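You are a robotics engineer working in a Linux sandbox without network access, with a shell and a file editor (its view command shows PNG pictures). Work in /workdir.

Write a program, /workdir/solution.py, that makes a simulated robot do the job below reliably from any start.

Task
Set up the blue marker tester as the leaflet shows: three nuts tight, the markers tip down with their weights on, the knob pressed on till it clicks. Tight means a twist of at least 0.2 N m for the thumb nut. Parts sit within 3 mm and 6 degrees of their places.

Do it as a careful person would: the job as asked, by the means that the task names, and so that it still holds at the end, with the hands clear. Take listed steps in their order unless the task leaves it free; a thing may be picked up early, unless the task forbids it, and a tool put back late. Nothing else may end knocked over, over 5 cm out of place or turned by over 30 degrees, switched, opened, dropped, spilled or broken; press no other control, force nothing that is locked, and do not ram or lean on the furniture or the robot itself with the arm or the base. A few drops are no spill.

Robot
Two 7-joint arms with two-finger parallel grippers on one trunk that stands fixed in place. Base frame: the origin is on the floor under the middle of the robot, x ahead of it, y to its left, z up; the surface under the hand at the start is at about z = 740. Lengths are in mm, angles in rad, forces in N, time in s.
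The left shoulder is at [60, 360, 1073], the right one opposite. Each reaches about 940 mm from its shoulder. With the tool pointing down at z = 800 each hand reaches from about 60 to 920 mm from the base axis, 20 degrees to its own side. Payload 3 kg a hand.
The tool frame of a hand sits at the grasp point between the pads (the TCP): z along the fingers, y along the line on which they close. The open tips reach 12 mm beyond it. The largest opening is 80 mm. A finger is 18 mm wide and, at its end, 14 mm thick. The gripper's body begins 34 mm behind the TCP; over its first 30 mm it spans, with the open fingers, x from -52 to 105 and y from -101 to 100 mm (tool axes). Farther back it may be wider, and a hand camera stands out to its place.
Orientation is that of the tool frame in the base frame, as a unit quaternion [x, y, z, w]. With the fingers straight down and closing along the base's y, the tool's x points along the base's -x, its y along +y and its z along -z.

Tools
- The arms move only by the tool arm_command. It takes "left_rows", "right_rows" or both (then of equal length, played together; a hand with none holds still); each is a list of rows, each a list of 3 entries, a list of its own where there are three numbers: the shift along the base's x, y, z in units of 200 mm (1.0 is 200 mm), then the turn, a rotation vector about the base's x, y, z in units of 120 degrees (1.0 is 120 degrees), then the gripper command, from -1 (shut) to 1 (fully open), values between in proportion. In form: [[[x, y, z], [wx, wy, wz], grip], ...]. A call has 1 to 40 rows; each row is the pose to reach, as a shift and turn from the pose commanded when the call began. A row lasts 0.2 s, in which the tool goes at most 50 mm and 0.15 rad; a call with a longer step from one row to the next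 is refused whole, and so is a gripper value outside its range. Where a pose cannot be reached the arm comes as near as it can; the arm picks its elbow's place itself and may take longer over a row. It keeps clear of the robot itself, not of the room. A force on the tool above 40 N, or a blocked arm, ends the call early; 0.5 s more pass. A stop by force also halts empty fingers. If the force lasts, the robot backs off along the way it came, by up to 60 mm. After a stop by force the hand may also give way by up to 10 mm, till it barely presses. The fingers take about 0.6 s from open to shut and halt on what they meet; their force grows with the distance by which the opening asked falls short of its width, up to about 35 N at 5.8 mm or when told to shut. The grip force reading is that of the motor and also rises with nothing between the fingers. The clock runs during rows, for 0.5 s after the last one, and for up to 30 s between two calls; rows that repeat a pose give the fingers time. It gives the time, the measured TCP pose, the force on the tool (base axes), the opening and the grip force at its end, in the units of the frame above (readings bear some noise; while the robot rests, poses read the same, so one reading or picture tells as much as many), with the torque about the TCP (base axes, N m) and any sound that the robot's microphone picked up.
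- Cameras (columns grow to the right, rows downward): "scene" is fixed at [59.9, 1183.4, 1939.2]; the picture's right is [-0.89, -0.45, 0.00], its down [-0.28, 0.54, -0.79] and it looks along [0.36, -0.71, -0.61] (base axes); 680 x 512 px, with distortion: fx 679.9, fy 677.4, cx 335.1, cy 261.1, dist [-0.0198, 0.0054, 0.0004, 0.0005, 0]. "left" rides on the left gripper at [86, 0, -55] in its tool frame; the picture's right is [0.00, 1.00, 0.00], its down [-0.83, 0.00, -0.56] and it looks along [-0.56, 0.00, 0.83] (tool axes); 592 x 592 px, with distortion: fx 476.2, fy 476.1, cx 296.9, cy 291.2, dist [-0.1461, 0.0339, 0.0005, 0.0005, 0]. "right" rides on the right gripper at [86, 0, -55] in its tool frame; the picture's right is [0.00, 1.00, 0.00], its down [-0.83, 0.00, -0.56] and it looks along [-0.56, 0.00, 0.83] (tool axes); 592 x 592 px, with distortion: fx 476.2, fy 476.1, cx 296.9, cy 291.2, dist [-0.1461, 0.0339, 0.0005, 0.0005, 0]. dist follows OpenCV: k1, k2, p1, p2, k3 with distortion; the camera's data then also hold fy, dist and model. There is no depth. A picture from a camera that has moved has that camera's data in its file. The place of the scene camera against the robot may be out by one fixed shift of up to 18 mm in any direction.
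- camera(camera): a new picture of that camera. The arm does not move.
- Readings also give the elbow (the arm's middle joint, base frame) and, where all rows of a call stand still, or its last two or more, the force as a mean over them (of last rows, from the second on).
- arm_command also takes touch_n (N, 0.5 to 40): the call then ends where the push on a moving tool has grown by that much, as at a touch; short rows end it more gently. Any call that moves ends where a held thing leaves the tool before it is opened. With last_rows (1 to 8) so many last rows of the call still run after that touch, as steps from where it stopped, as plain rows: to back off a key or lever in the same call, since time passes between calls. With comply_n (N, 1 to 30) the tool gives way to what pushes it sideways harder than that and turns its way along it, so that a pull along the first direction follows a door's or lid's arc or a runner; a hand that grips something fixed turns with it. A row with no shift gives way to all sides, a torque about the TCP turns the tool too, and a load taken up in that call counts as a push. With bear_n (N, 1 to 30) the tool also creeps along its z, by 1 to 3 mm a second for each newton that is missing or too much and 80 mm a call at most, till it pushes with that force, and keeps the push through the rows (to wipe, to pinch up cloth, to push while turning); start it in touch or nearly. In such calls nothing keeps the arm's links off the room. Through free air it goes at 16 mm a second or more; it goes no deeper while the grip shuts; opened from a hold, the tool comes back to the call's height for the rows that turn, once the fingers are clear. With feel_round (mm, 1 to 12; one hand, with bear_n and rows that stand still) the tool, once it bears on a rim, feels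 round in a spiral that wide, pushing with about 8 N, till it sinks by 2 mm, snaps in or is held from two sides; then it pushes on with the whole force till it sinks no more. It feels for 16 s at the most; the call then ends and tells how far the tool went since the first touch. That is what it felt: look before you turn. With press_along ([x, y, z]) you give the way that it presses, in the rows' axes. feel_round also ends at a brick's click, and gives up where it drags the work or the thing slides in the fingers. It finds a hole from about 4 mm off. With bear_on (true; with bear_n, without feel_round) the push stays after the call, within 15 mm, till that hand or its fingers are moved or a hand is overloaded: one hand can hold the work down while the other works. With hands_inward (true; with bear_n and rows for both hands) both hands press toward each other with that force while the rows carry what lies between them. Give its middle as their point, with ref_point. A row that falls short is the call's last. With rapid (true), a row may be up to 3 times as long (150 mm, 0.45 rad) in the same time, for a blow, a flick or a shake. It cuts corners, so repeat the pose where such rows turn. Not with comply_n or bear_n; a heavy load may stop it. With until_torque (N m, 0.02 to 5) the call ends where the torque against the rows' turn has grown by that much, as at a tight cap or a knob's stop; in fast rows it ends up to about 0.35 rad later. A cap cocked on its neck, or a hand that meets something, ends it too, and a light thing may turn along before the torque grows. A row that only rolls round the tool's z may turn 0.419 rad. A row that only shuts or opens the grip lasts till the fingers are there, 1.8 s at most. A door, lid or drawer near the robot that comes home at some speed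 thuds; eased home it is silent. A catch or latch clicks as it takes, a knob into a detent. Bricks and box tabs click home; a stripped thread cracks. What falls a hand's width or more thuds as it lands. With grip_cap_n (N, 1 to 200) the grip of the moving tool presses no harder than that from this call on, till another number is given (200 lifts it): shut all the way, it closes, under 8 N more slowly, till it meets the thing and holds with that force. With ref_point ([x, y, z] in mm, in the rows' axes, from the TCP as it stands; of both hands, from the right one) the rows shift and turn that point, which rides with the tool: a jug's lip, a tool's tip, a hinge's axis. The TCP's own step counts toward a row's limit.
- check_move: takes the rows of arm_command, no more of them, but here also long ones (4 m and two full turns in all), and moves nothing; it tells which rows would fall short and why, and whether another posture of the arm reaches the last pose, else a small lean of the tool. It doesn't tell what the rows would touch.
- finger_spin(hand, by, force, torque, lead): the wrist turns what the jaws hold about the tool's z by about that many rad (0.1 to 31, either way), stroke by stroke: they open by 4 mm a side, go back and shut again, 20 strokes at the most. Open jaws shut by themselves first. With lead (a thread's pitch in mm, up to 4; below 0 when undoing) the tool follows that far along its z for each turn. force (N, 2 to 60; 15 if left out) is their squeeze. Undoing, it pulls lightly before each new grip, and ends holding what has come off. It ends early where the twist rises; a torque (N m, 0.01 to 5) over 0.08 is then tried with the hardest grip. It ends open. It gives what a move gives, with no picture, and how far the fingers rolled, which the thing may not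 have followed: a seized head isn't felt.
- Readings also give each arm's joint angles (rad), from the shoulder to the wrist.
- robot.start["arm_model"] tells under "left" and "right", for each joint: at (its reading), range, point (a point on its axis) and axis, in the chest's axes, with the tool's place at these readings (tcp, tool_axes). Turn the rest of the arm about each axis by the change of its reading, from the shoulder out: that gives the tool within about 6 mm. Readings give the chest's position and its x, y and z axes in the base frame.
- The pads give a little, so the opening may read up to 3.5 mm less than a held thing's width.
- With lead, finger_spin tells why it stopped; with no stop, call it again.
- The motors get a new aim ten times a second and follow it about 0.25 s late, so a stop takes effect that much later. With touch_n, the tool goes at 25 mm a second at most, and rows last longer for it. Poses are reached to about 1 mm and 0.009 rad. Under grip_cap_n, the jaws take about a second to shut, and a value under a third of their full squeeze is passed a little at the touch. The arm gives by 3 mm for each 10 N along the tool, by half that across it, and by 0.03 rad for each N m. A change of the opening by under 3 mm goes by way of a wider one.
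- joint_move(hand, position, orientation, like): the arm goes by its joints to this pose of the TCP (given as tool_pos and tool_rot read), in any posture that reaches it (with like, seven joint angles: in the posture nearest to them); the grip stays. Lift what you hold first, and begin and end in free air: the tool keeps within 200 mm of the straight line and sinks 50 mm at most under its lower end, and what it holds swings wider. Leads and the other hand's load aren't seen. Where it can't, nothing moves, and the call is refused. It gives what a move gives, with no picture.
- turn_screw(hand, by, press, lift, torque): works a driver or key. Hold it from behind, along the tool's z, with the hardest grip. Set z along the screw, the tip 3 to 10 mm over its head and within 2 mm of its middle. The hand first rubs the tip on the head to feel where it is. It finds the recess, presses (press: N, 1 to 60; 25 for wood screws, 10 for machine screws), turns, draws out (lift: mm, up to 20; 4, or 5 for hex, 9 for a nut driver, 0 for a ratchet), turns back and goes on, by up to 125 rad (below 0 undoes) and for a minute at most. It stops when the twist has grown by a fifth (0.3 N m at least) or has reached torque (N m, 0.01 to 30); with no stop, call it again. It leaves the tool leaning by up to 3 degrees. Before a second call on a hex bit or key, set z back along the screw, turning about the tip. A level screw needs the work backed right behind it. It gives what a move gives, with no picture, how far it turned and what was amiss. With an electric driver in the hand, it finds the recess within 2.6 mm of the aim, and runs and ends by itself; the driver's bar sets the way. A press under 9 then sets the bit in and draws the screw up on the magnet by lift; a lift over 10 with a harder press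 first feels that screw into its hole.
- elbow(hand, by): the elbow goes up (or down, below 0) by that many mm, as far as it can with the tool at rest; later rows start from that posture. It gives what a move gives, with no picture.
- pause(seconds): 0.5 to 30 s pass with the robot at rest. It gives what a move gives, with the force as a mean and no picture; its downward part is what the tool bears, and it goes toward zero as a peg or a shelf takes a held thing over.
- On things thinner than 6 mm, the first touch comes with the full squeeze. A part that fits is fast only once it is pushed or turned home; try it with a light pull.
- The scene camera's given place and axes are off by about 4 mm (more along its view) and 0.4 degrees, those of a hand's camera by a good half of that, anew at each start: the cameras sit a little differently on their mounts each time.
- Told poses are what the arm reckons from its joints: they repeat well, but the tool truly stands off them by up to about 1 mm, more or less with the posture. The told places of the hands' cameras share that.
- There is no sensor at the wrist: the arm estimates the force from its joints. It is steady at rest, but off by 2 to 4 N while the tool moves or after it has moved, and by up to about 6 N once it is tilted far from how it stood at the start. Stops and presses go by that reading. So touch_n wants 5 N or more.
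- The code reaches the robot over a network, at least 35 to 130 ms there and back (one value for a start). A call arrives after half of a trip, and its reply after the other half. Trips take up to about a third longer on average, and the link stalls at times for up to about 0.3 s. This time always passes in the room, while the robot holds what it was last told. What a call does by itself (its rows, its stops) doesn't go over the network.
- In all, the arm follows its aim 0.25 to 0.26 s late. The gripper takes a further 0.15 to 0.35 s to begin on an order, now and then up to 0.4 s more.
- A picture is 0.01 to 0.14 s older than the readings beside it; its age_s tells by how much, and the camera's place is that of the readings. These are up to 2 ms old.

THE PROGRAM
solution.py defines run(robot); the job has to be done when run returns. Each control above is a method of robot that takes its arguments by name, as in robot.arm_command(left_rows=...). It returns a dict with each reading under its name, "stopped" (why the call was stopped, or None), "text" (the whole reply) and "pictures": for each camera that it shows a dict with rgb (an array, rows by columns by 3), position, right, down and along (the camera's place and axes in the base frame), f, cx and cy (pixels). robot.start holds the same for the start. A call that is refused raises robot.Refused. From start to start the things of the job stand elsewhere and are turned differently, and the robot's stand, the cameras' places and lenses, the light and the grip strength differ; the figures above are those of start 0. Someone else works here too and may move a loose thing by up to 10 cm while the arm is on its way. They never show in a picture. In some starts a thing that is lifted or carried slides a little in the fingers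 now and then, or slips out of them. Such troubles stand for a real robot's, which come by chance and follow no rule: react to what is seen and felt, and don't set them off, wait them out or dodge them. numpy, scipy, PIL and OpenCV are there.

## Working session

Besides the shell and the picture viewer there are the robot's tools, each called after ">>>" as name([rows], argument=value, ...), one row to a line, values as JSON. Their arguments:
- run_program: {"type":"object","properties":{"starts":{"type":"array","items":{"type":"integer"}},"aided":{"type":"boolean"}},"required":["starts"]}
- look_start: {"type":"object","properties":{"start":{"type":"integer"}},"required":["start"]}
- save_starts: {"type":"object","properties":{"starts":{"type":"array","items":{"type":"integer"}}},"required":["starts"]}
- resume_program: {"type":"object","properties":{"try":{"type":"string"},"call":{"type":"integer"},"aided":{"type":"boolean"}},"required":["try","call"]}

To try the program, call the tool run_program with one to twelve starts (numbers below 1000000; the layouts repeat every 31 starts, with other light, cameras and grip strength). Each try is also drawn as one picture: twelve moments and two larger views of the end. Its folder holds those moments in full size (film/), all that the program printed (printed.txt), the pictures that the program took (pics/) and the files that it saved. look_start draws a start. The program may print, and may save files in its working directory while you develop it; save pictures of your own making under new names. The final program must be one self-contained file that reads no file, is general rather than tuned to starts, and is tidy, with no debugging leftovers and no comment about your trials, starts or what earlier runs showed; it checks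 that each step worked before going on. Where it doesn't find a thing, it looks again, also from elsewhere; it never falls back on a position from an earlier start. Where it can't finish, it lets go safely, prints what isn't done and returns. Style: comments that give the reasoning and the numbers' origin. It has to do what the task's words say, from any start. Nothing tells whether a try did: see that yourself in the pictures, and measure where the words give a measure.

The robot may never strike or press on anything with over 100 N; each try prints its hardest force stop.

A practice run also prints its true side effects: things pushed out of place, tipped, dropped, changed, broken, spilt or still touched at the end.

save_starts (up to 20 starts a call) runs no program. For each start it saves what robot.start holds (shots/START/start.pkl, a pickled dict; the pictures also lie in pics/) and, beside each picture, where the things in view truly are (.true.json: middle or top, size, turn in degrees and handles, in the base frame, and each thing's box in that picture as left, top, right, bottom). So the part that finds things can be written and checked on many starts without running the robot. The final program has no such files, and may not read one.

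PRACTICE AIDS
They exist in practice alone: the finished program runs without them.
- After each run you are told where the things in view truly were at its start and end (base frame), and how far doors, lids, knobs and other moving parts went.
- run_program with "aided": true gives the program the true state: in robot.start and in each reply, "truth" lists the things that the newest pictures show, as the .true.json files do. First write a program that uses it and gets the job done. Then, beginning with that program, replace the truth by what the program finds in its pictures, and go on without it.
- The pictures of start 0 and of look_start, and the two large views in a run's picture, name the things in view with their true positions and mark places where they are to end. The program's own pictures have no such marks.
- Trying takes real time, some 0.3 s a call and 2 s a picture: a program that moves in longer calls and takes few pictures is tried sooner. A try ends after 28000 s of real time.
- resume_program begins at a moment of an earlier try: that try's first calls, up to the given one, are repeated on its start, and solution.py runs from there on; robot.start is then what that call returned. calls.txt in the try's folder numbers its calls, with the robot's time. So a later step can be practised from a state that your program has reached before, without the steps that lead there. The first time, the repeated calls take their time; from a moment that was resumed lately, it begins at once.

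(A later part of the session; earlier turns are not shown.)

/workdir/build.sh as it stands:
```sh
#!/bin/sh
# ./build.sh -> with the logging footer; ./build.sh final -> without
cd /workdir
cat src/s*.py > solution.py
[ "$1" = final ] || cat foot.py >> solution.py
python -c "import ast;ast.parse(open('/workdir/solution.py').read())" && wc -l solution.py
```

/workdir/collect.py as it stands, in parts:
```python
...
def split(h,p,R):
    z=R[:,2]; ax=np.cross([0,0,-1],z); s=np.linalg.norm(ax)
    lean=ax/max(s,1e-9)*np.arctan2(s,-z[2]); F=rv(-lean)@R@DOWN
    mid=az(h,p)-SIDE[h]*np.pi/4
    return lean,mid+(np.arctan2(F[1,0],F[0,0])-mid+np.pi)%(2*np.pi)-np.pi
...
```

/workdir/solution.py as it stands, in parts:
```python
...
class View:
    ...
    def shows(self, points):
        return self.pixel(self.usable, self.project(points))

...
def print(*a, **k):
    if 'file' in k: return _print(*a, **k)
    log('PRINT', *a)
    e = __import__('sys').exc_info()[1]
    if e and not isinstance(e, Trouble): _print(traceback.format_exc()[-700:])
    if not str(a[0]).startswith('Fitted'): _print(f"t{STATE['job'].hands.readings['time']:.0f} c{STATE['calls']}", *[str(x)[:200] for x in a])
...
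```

View /tmp/g.png

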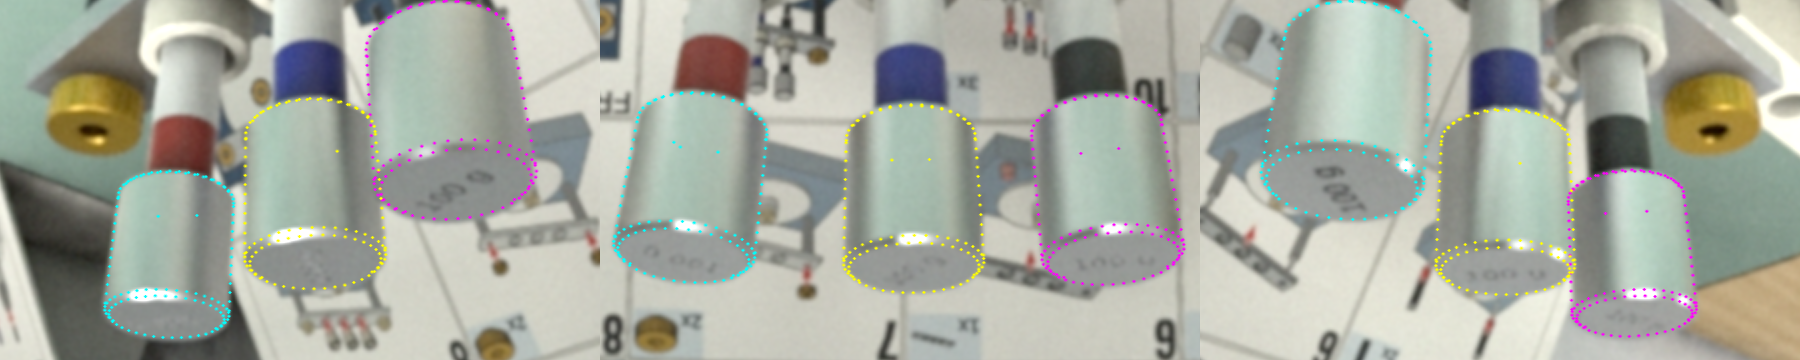

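```bash
cd /workdir; cat src/s1_shapes.py | head -60; cat src/s3_kit.py src/s4_world.py
```

```text
import contextlib
import copy
import functools
import heapq
import itertools
import re
from dataclasses import dataclass, replace

import cv2
import numpy as np
from scipy.spatial.transform import Rotation

UP = np.array([0.0, 0.0, 1.0])


def unit(v):
    v = np.asarray(v, float)
    return v / np.maximum(np.linalg.norm(v, axis=-1, keepdims=True), 1e-9)


def turn(vector):
    return Rotation.from_rotvec(vector).as_matrix()


def turn_vector(matrix):
    return Rotation.from_matrix(matrix).as_rotvec()


def about_z(degrees):
    return turn(UP * np.radians(degrees))


def swing_vector(start, end):
    """The shortest turn that takes the direction start to the direction end."""
    axis = np.cross(start, end)
    size = np.linalg.norm(axis)
    if size < 1e-9:
        return np.zeros(3) if np.dot(start, end) > 0 else np.array([np.pi, 0, 0])
    return axis / size * np.arctan2(size, np.dot(start, end))


def swing(start, end):
    return turn(swing_vector(start, end))


def degrees_between(a, b):
    return np.degrees(np.arccos(np.clip(np.dot(a, b), -1, 1)))


class Pose:
    """A place p and axes R. Poses chain with @, and a pose called on points carries them along."""

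    def __init__(self, p=(0, 0, 0), R=np.eye(3)):
        self.p, self.R = np.array(p, float), np.array(R, float)

    def __matmul__(self, other):
        return Pose(self(other.p), self.R @ other.R)

    def __call__(self, points):
        return np.asarray(points, float) @ self.R.T + self.p


# ---------------------------------------------------------------- the kit

# All sizes are in mm, measured on the kit with the hand cameras. A part's origin is its middle, and
# its z points up once it is fitted.
TABLE = 740.0


@dataclass(eq=False)
class Kind:
    name: str
    shape: Shape
    count: int = 1
    tone: str = 'grey'
    width: float = 0       # across the place where it is gripped
    zone: tuple = (0, 0)   # the heights between which it can be gripped
    lean: float = 20       # degrees by which the hand may lean while it is fitted
    turned: bool = True    # the same from all sides
    two_ended: bool = False

    def bottom(self):
        return self.shape.skin(4)[:, 2].min()

    def top(self):
        return self.shape.skin(4)[:, 2].max()

    def size(self):
        return np.linalg.norm(self.shape.skin(4), axis=1).max()


def pin(radius, low, high, x=0, y=0, chamfer=0):
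    top = [(radius, high - chamfer), (radius - chamfer, high)] if chamfer else [(radius, high)]
    return Lathe([(0, low), (radius, low), *top, (0, high)], at=(x, y, 0))


def hole(radius, low, high, x=0, y=0):
    return Lathe([(0, low), (radius, low), (radius, high), (0, high)], at=(x, y, 0), cut=True)


# Places on the tester, from the middle of its top; x points away from the robot, y to the left.
SPINDLE, SHAFT = (0, 0), (-58, -82)
STUDS = (42, 88), (42, -88)
GUIDES = (42, 40), (42, 0), (42, -40)
SPINDLE_TOP, SHAFT_TOP, STUD_TOP = 40, 10, 90
TESTER = Kind('tester', Shape(
    Box((-79.7, -109.7, -40), (79.7, 109.7, 0), 1.4), pin(4, 0, SPINDLE_TOP, chamfer=1), pin(3, 0, SHAFT_TOP, *SHAFT),
    *(pin(4, 0, STUD_TOP, *stud, chamfer=1) for stud in STUDS),
    *(Box((80, y - 13, -40), (98, y + 13, -36)) for y in (-65, 65)),
    *(pin(5, -36, -32, 90, y) for y in (-65, 65)), step=4), tone='blue', turned=False)

# The parts board with its pegs and the marker rack, from the middle of its top.
PILLAR_PEGS = [(50, y) for y in (-46, 0, 46)]
RACK_HOLES = [(100, y) for y in (-46, 0, 46)]
BOARD = Kind('board', Shape(
    Box((-125, -70, -10), (125, 70, 0)), Box((82, -70, 0), (118, 70, 48)),
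    *(pin(radius, 0, 6, x, y) for x, radius in ((-100, 3.5), (-50, 7), (0, 7), (50, 3.5)) for y in (-46, 0, 46)),
    *(hole(9.5, 8, 48, *at) for at in RACK_HOLES), step=4), turned=False)

KNOB = Kind('knob', Shape(Lathe([(3, -9), (12.4, -9), (12.4, -5.9), (10.3, -5), (10.4, 7.3), (8.9, 9), (0, 9)])),
            tone='red', width=22, zone=(-5, 8), lean=15)
RING = Kind('ring', Shape(Lathe([(4.5, -4.3), (5.2, -5), (13.75, -5), (13.75, 5), (5.2, 5), (4.5, 4.3)])),
            tone='brown', width=27.5, zone=(-5, 5), lean=15, two_ended=True)
DISC_FACE = -4.4
DISC = Kind('disc', Shape(Lathe([(4.5, -10), (66.1, -10), (66.1, DISC_FACE), (15.8, DISC_FACE), (15.8, 10), (5.2, 10),
                                 (4.5, 9)]), step=3), width=31.4, zone=(-4, 10))
NUT = Kind('nut', Shape(Lathe([(4.3, -7.5), (8, -7.5), (8, -3.5), (13.2, -3.5), (13.2, 7.5), (5.1, 7.5), (4.3, 6.7)])),
           count=3, tone='yellow', width=26.4, zone=(-3.5, 7.5), lean=15)
PILLAR = Kind('pillar', Shape(Lathe([(4.6, -35), (8.8, -35), (8.8, 35), (4.8, 35)])),
              count=2, width=17.8, zone=(-35, 35), lean=48, two_ended=True)
BAR = Kind('bar', Shape(Box((-18, -104, -5), (18, 104, 5), 0.5), *(hole(5.2, -5, 5, 0, y) for y in (-88, 88)),
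                        *(hole(12, -5, 5, 0, y) for y in (-40, 0, 40)), step=3),
           width=36, zone=(-5, 5), lean=15, turned=False, two_ended=True)
BUSH = Kind('bush', Shape(Lathe([(8.4, -15), (11.2, -15), (11.2, 0.9), (13.9, 0.9), (13.9, 14.7), (10.1, 14.9), (8.4, 12.8)])),
            count=3, width=27.8, zone=(1, 15), lean=25)
MARKER = Kind('marker', Shape(Lathe([(0, -66), (0.8, -66), (2.2, -64), (2.2, -60), (2.9, -60), (5.1, -52), (5.3, -40), (7.7, -37),
                                     (7.75, -6.3), (7.75, 34), (7.7, 64), (6.7, 66), (0, 66)])),
              count=3, width=15.8, zone=(-37, 64), lean=48)
WEIGHT = Kind('weight', Shape(Lathe([(0, 0), (8.4, 0), (8.4, -12.8), (9.6, -14), (12.4, -14), (13, -13.4), (13, 13),
                                     (12.05, 14), (0, 14)])),
              count=3, width=26, zone=(-4, 13), lean=25)
SMALL_KINDS = KNOB, RING, NUT, BUSH, WEIGHT
LARGE_KINDS = DISC, BAR, PILLAR, MARKER
PITCH = 1.25  # of the M8 threads

# Bush, marker and weight each have some play, so a loaded marker leans till all of it is used up: the weight
# then stands 2.8 mm off the middle of the guide, and more by LEVER for each mm that the tip is off the other way.
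# That leaves little of the 3 mm that are allowed. So the bar is set to one end of its own play, 0.7 mm,
# each tip right under its guide, and the markers are made to lean back the other way.
LEVER = 0.74


@dataclass(eq=False)
class Step:
    title: str
    kind: Kind
    at: tuple          # where on the tester
    seat: float        # the height of the part's middle over the tester's top, once it is home
    mouth: float       # the height of the top of what it goes onto or into
    mate: Kind = TESTER
    colour: str = ''
    thing: object = None  # the part, once it is home
    failures: int = 0

    @property
    def depth(self):
        """From where the part meets its mate to where it is home."""
        return self.mouth - self.seat - self.kind.bottom

    @property
    def left_over(self):
        """What remains of that after a push: a nut goes 3 mm onto its thread, and is turned the rest."""
        return self.depth - 3 if self.kind is NUT else 0

    @property
    def slack(self):
        """The mm by which a part that is home may be off its place, through its play and the pictures' errors."""
        return {WEIGHT: 10, MARKER: 6}.get(self.kind, 4.5)

    def undo(self):
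        self.thing.fitted, self.thing = False, None


def leaflet():
    """The leaflet's steps 2 to 10. It asks for the markers black, blue, red from the left."""
    hands, thirds = ('left', 'right'), ('left', 'middle', 'right')
    return [Step('the knob', KNOB, SHAFT, 9, SHAFT_TOP),
            Step('the thrust ring', RING, SPINDLE, 5, SPINDLE_TOP),
            Step('the disc', DISC, SPINDLE, 20, SPINDLE_TOP),
            Step('the nut on the spindle', NUT, SPINDLE, 37.5, SPINDLE_TOP),
            *(Step(f'the {name} pillar', PILLAR, at, 35, STUD_TOP) for name, at in zip(hands, STUDS)),
            Step('the bar', BAR, GUIDES[1], 75, STUD_TOP),
            *(Step(f'the {name} nut', NUT, at, 87.5, STUD_TOP) for name, at in zip(hands, STUDS)),
            *(Step(f'the {name} bush', BUSH, at, 79, 80, BAR) for name, at in zip(thirds, GUIDES)),
            *(Step(f'the {colour} marker', MARKER, at, 82, 94, BUSH, colour) for colour, at in zip(('black', 'blue', 'red'), GUIDES)),
            *(Step(f'the {name} weight', WEIGHT, at, 148, 148, MARKER) for name, at in zip(thirds, GUIDES))]


# ---------------------------------------------------------------- the hand

# The hand camera's place on the hand, from the robot's description.
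NOMINAL_MOUNT = Pose([86, 0, -55], np.array([[0, 1, 0], unit([-0.8277, 0, -0.5613]), unit([-0.5613, 0, 0.8277])]).T)


def finger_hulls(opening):
    """Corner points round each finger, in the tool frame."""
    sections = (9.2, 0, 14, 10), (9.2, 0, 15, -8), (11, 2, 28, -24), (13, 2, 30, -38)
    return [np.array([(x, side * (opening / 2 + y), z) for half, inner, outer, z in sections
                      for x in (-half, half) for y in (inner, outer)]) for side in (1, -1)]


class FingerLines:
    """The edges of the finger tips that the hand's own camera sees well."""
    cut = False

    def __init__(self, opening):
        self.lines = [np.array(ends) * [1, side, 1] + [0, side * opening / 2, 0] for side in (1, -1) for ends in (
            [(9.12, 0.5, 9.16), (9.12, 8, 9.16)], [(9.12, 9.07, -4.6), (9.12, 9.07, 8.4)],
            [(9.12, 13.88, -4), (9.12, 13.88, 8.4)], [(-8.9, 1, -5.5), (-8.9, 7, -5.5)],
            [(-7, 8.28, -5.6), (7, 8.28, -5.6)])]

    def holds(self, points):
        return np.zeros(points.shape[:-1], bool)

    def edges(self, eye, step):
        return np.concatenate([line(start, end, step) for start, end in self.lines])


def true_mount(pictures, opening):
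    """Each camera sits a few mm off its nominal place, too much for these fits. Where the fingers
    show in its pictures tells by how much."""
    views = [View(picture, NOMINAL_MOUNT) for picture in pictures]
    fingers = Shape(FingerLines(opening), step=1.0)
    starts = [Pose(shift) for shift in itertools.product(np.arange(-7.5, 8, 2.5), repeat=3)]
    rough = max((fit(fingers, start, views[:1], [3, 3, 3, 0.2, 0.02, 0.2], (8, 5, 3)) for start in starts),
                key=lambda found: found[1])[0]
    pose, score = fit(fingers, Pose(rough.p), views, [3, 3, 3, 0.2, 0.02, 0.2])
    return pose.inverse() @ NOMINAL_MOUNT, score


# ---------------------------------------------------------------- the map

# The table is mapped in cells of 2 mm, as far as the arms reach.
CELL, CORNER = 2.0, np.array([200.0, -800.0])
CELLS = np.stack(np.meshgrid(np.arange(CORNER[0], 1200, CELL), np.arange(CORNER[1], 800, CELL), indexing='ij'), -1)


def cell_of(points):
    at = (np.asarray(points)[..., :2] - CORNER) / CELL + 0.5
    return (np.clip(at[..., 0], 0, CELLS.shape[0] - 1).astype(int),
            np.clip(at[..., 1], 0, CELLS.shape[1] - 1).astype(int))


def raised(xy, z):
    return np.concatenate([xy, np.broadcast_to(z, xy.shape[:-1])[..., None]], -1)


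@dataclass(eq=False)
class Thing:
    kind: Kind
    pose: Pose
    colour: str = ''
    lodged: bool = False  # on or in another part, not on the table
    fitted: bool = False  # at its place for good
    moves: int = 0        # how often it was set down elsewhere
    barred: tuple = ()    # grasps that failed on it

    def skin(self, step=1.5):
        return self.pose(self.kind.shape.skin(step))

    @property
    def rolls(self):
        """Whether it is a pillar that lies."""
        return self.kind is PILLAR and 45 < self.pose.tilt < 135


class Relief:
    """The height of whatever stands on each cell."""
    SIGHT = np.r_[5:60:4, 60:260:8]

    def __init__(self, ground, things=()):
        self.heights = ground.copy()
        for thing in things:
            points = thing.skin()
            np.maximum.at(self.heights, cell_of(points), points[:, 2].astype(np.float32))

    def at(self, points):
        return self.heights[cell_of(points)]

    def clearance(self, z):
        """Per cell, the mm to the nearest thing that reaches above this height."""
        return cv2.distanceTransform((self.heights < z).astype(np.uint8), cv2.DIST_L2, 5) * CELL

    def hides(self, points, eye):
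        rays = points[..., None, :] + unit(eye - points)[..., None, :] * self.SIGHT[:, None]
        return np.any(self.at(rays) > rays[..., 2] + 4, axis=-1)


BARE_TABLE = np.full(CELLS.shape[:2], TABLE, np.float32)


def tone_map(views, tone, z):
    """Per cell: how many views show the point at height z, and in how many it has the tone."""
    seen, toned = np.zeros((2,) + BARE_TABLE.shape, np.float32)
    for view in views:
        uv = view.project(raised(CELLS, z))
        shown = view.pixel(view.usable, uv)
        seen += shown
        toned += shown & view.pixel(view.tone(tone), uv)
    return seen, toned


def footprint_matches(kind, inside, outside, yaws, count=6):
    """The places and yaws at which the kind's footprint covers most of inside and its fringe most of outside."""
    reach = int(kind.size / CELL) + 8
    found = []
    for yaw in yaws:
        R = about_z(yaw)
        corners = (kind.shape.skin(4) @ R.T)[:, 1::-1] / CELL + reach
        body = cv2.fillConvexPoly(np.zeros((2 * reach + 1,) * 2, np.float32),
                                  cv2.convexHull(corners.round().astype(np.int32)), 1)
        fringe = grown(body, 5) - body
        match = cv2.filter2D(inside, -1, body / body.sum()) + cv2.filter2D(outside, -1, fringe / fringe.sum())
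        best = np.unravel_index(np.argmax(match), match.shape)
        found.append((match[best], Pose([*CELLS[best], 0], R)))
    return [pose for _, pose in sorted(found, key=lambda entry: -entry[0])[:count]]


FLAT = [4, 4, 0, 0, 0, 3]    # doubts of a thing that lies flat at a known height
WIDE = 8, 6, 4, 3, 2, 1.5    # reaches, in pixels, of a fit from a rough place
SEEN = 0.21                  # the score from which a thing counts as seen: chance gives up to 0.17


def find_flat(kind, views, inside, outside, yaws, cover=None):
    """The best fit of a large thing that stands flat on the table, and its score."""
    rough = footprint_matches(kind, inside, outside, yaws)
    return max((fit(kind.shape, pose.at_height(TABLE - kind.bottom), views, FLAT, WIDE, cover) for pose in rough),
               key=lambda found: found[1])


class Group:
    """Several things that are fitted as one, round the point centre."""

    def __init__(self, things, centre=np.zeros(3)):
        self.members = [(thing.kind.shape, thing.pose.shifted(-centre)) for thing in things]

    def edges(self, pose, eye):
        return map(np.concatenate, zip(*(shape.edges(pose @ place, eye) for shape, place in self.members)))

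    def hides(self, points, eye):
        """Slower than a relief, but it leaves the view free under an overhang."""
        rays = points[:, None] + unit(eye - points)[:, None] * np.arange(1, 150, 2.5)[:, None]
        return np.any([shape.holds(place.inverse()(rays)).any(1) for shape, place in self.members], axis=0)


def steady(views, things, cover):
    """Cameras point about 0.2 degrees off, which is 1.5 mm from the height of a survey. Each view is
    turned till the known things lie right in it, so that the views agree about the small parts."""
    for view in views:
        off = fit(Group(things, view.eye), Pose(view.eye), [view], [0.4, 0.4, 0.4, 0.2, 0.2, 0.2], (4, 3, 2, 1.5), cover)[0]
        view.camera = Pose(view.eye) @ off.inverse() @ view.camera


def blue_maps(views):
    seen, blue = tone_map(views, 'blue', TABLE - TESTER.bottom)
    share = blue / np.maximum(seen, 1)
    return share, 1 - share


def mat_maps(views):
    """The cells that are covered by something, and those where some view shows the bare mat."""
    seen, mat = tone_map(views, 'mat', TABLE + 8)
    bare = (mat > 0.2 * seen) & (mat > 0)
    return ((seen > 0) & ~bare).astype(np.float32), bare.astype(np.float32)


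def foreign_ground(covered, bare, known, tester):
    """Heights of all that isn't part of the job: large patches that hide the mat, and what wasn't seen."""
    on_mat = cv2.fillConvexPoly(np.zeros(bare.shape, np.uint8), cv2.convexHull(cv2.findNonZero(
        cv2.morphologyEx(bare.astype(np.uint8), cv2.MORPH_OPEN, disc_kernel(12)))), 1) > 0
    other = cv2.medianBlur((bare == 0).astype(np.uint8), 9).astype(bool) & ~grown(known.heights > TABLE, 2)
    # Parts are under 45 mm across, so a patch that holds a circle of 56 mm is something else.
    cores = cv2.erode(other.astype(np.uint8), disc_kernel(14))
    other = grown(cv2.morphologyEx(cores, cv2.MORPH_CLOSE, disc_kernel(20)), 15) > 0
    # Behind the tester stand leaflets, 270 mm high, which lean back by 26 degrees: they rise by 2 mm for each
    # mm from their front edge. The other kit, with pens that are 160 mm high, ends level with the tester's back.
    behind = CELLS[..., 0] > tester.p[0] + 90
    slope = np.minimum(np.cumsum(other & behind, axis=0) * CELL * 2.05 + 8, 270)
    tall = np.where(behind, slope, 160)
    beside = ~on_mat & ~behind & (covered > 0) | (CELLS[..., 0] < 400)
    return (TABLE + np.where(other, np.where(beside, 40, tall), 0)).astype(np.float32)
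```

```bash
cd /workdir; ./build.sh final; python -m pyflakes solution.py 2>&1 | head; grep -n -i -E "start [0-9]|run [0-9]|trial|layout|earlier run|debug|todo|xxx|open\(|pickle|imwrite|truth" solution.py; awk 'length>140' solution.py | wc -l; grep -n -E '"""|#' src/s2_vision.py src/s5_search.py | cut -d: -f3- | cut -c1-170; sed -n 250,390p src/s6_plan.py | grep -E '"""|#' | cut -c1-170
```

```text
2505 solution.py
python3.13: No module named pyflakes
2028:            trial = self.plan_aside(thing, *(rest for rest in gone if rest is not other))
2029:            if trial and trial.price < max(1.5 * DEAR, freest.price + 4):
0
# ---------------------------------------------------------------- pictures
FAINT = 0.028  # a step of this share of the brightness per pixel counts as half an edge
GRAINY = 2.5   # as does one of this many times the picture's median slope, which is its grain
WAYS = 8       # edge directions that are told apart
# Colours are read as log(red / green), log(blue / green), which shade leaves alone. The mat, the
# commonest colour in view, serves as grey card against each camera's cast: it lies this far from grey.
# Hue (degrees), its tolerance and the least saturation, in that same plane.
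    """What grey looks like to a camera, from the commonest greenish colour in its pictures."""
    """A picture with its camera (x right, y down, z along the view). blind: groups of points whose
    hulls block the view, as the fingers do."""
        """The part within reach mm of a point, as a view of its own with that many pixels to the mm."""
        """The image's values at the nearest pixels; the border stands for all that lies outside."""
        """The shape's edge points that this picture can show, their pixels, and the normals there."""
        """Which pixels have this colour."""
        """Per pixel, how clear an edge runs through it, and the angle of its normal."""
        """How far along each normal the best edge lies (pixels), and how clear it is (0 to 1)."""
    """How far the points' pixels move along their normals for small shifts of, and turns about, the centre."""
    """Moves the shape till its edges lie on those of the pictures. doubt: how far the shifts along the axes
    (mm) and the turns about them (degrees) may be off at the outset. Gives the pose and the share of the edges found."""
                # Neighbouring points share their errors, so a view weighs as 30 points at the most.
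    """For each patch of 4 pixels that the shape's edges cross, how well the picture shows an edge there.
    Unlike a fit's score, this doesn't count it many times if several rims fall on one line."""
# ---------------------------------------------------------------- finding parts
CHANCE = 0.33  # how well an edge of a wrong guess matches a cluttered picture
# A long part stands or lies about level, and its heading has to be tried more finely.
    """How far a turned part reaches below its middle when its axis points these ways."""
    """The pixels at which the edges of things that are already known lie."""
    """Per point: the sum over the views of edges there that no known thing accounts for, and how many views show it."""
    """Places in the zone round which the views agree on edges that no known thing accounts for."""
    """The nearest of the views that show a place well."""
    """What the views show round one place, made ready for trying parts on it."""
        """Per edge direction and pixel: what an edge there adds to a guess."""
        """The share of a part's pixels (or of those round the centre) that have the tone."""
        """The best poses on a grid of places and axes, each resting on a floor that there is here."""
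        """By how many mm of edge per view a pose matches better than chance."""
        """The fit of a guess, and the same standing or lying flat on the nearest floor if it comes near that."""
        """The merit of a pose, less what speaks against it: being inside things, or resting on nothing."""
        """The best pose of a part of this kind here, and its worth, to which the right colour adds up to 40.
        A pose that points as the expected one does is favoured, and half as much one that is end for end."""
SURE, LIKELY = 55, 20  # worths at which a part is taken at once, and for want of a better one
    """Looks for a part of each kind in the list. Those that are sure go first, since what they explain
    brings their neighbours out. ghosts: places where a closer look has found nothing; they come last."""
    """Groups of ways in which a large part may lie. In each it keeps its heading, and tips till it is lowest."""
    """Per cell of a grid of 4 mm: how high the middle of a part stays that is turned so and lowered onto the floor."""
    """A large part that was dropped may lie askew on others. It is dropped in thought all over the table,
    and fitted where its outline then meets most stray edges. Gives its pose or None."""
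    # Print in the background gives edges everywhere; only what stands out from that counts.
    """How much of the band at a marker's upper end has each colour."""
    them has both fingers at the same height."""
    """The poses that a thing can be taken to have: one that is alike at both ends has two."""
    picking: float  # the pick's share of the price
    """The best way to take a thing and set it down, or None. rests gives, for a grasp, groups of tool poses
    in which it may be set down, each with a price and the height from which it has to come."""
    """For plan_move: the part is to be fitted at the goal. A bar that is held far from its middle droops too much for that."""
    """For plan_move: a marker is to be fitted at the goal. The camera sees its tip only from across the bar."""
            # The bar's edge is 18 mm beside the tip and 54 mm over it; the nose needs 4 mm more.
    """How a part that is let go in this pose comes to rest on the table."""
    """Whether a part that lies at the spot with these headings can be taken to stand it up. For that the
    hand leans halfway toward the part's top, with the camera on its upper side."""
    """For plan_move: the part is to stand at one of the spots. One that lies or is upside down may need
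    stages for that, and a marker can only lie. Let go within 15 degrees of a rest, a short part rocks into it."""
    """Bare places for a part, with a price and the yaws at which it fits there: the best one that both hands
    reach, and the best one for the hand that is nearer to the goal. What the hand must pass over is kept away."""
```

```bash
cd /workdir; cat > /tmp/e3.py <<'EOF'
p='/workdir/src/s1_shapes.py'
s=open(p).read()
s='''"""Sets up the blue marker tester as its leaflet shows.

The hand cameras survey the table, and models of the kit's parts are fitted to the edges in their pictures.
From that map each grasp and each way is planned. A part that can't go straight to its place is first set
down elsewhere, or raked out with a marker. Parts are lowered by touch and checked with the camera, the knob
by its click and the nuts by their torque. After any trouble the hands are emptied and all is looked at again.

Lengths are in mm, in the robot's base frame.
"""
'''+s
open(p,'w').write(s)
EOF
python /tmp/e3.py; ./build.sh final; cp -r src bak/src_1345; cp solution.py bak/final_1345.py; python - <<'EOF'
import ast,builtins,re
src=open('/workdir/solution.py').read()
t=ast.parse(src)
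# unused top-level names / methods
names=[n.name for n in ast.walk(t) if isinstance(n,(ast.FunctionDef,ast.ClassDef))]+[x.id for n in t.body if isinstance(n,ast.Assign) for tg in n.targets for x in ast.walk(tg) if isinstance(x,ast.Name)]
print([n for n in names if len(re.findall(r'\b'+n+r'\b',src))<2])
for m in 'contextlib copy functools heapq itertools re'.split(): print(m,len(re.findall(r'\b'+m+r'\.',src)),end='; ')
exec(compile(src,'s','exec'),{'__name__':'builtins'})
EOF
```

```text
2514 solution.py
['__matmul__', '__call__']
contextlib 2; copy 1; functools 11; heapq 2; itertools 17; re 1; 
```

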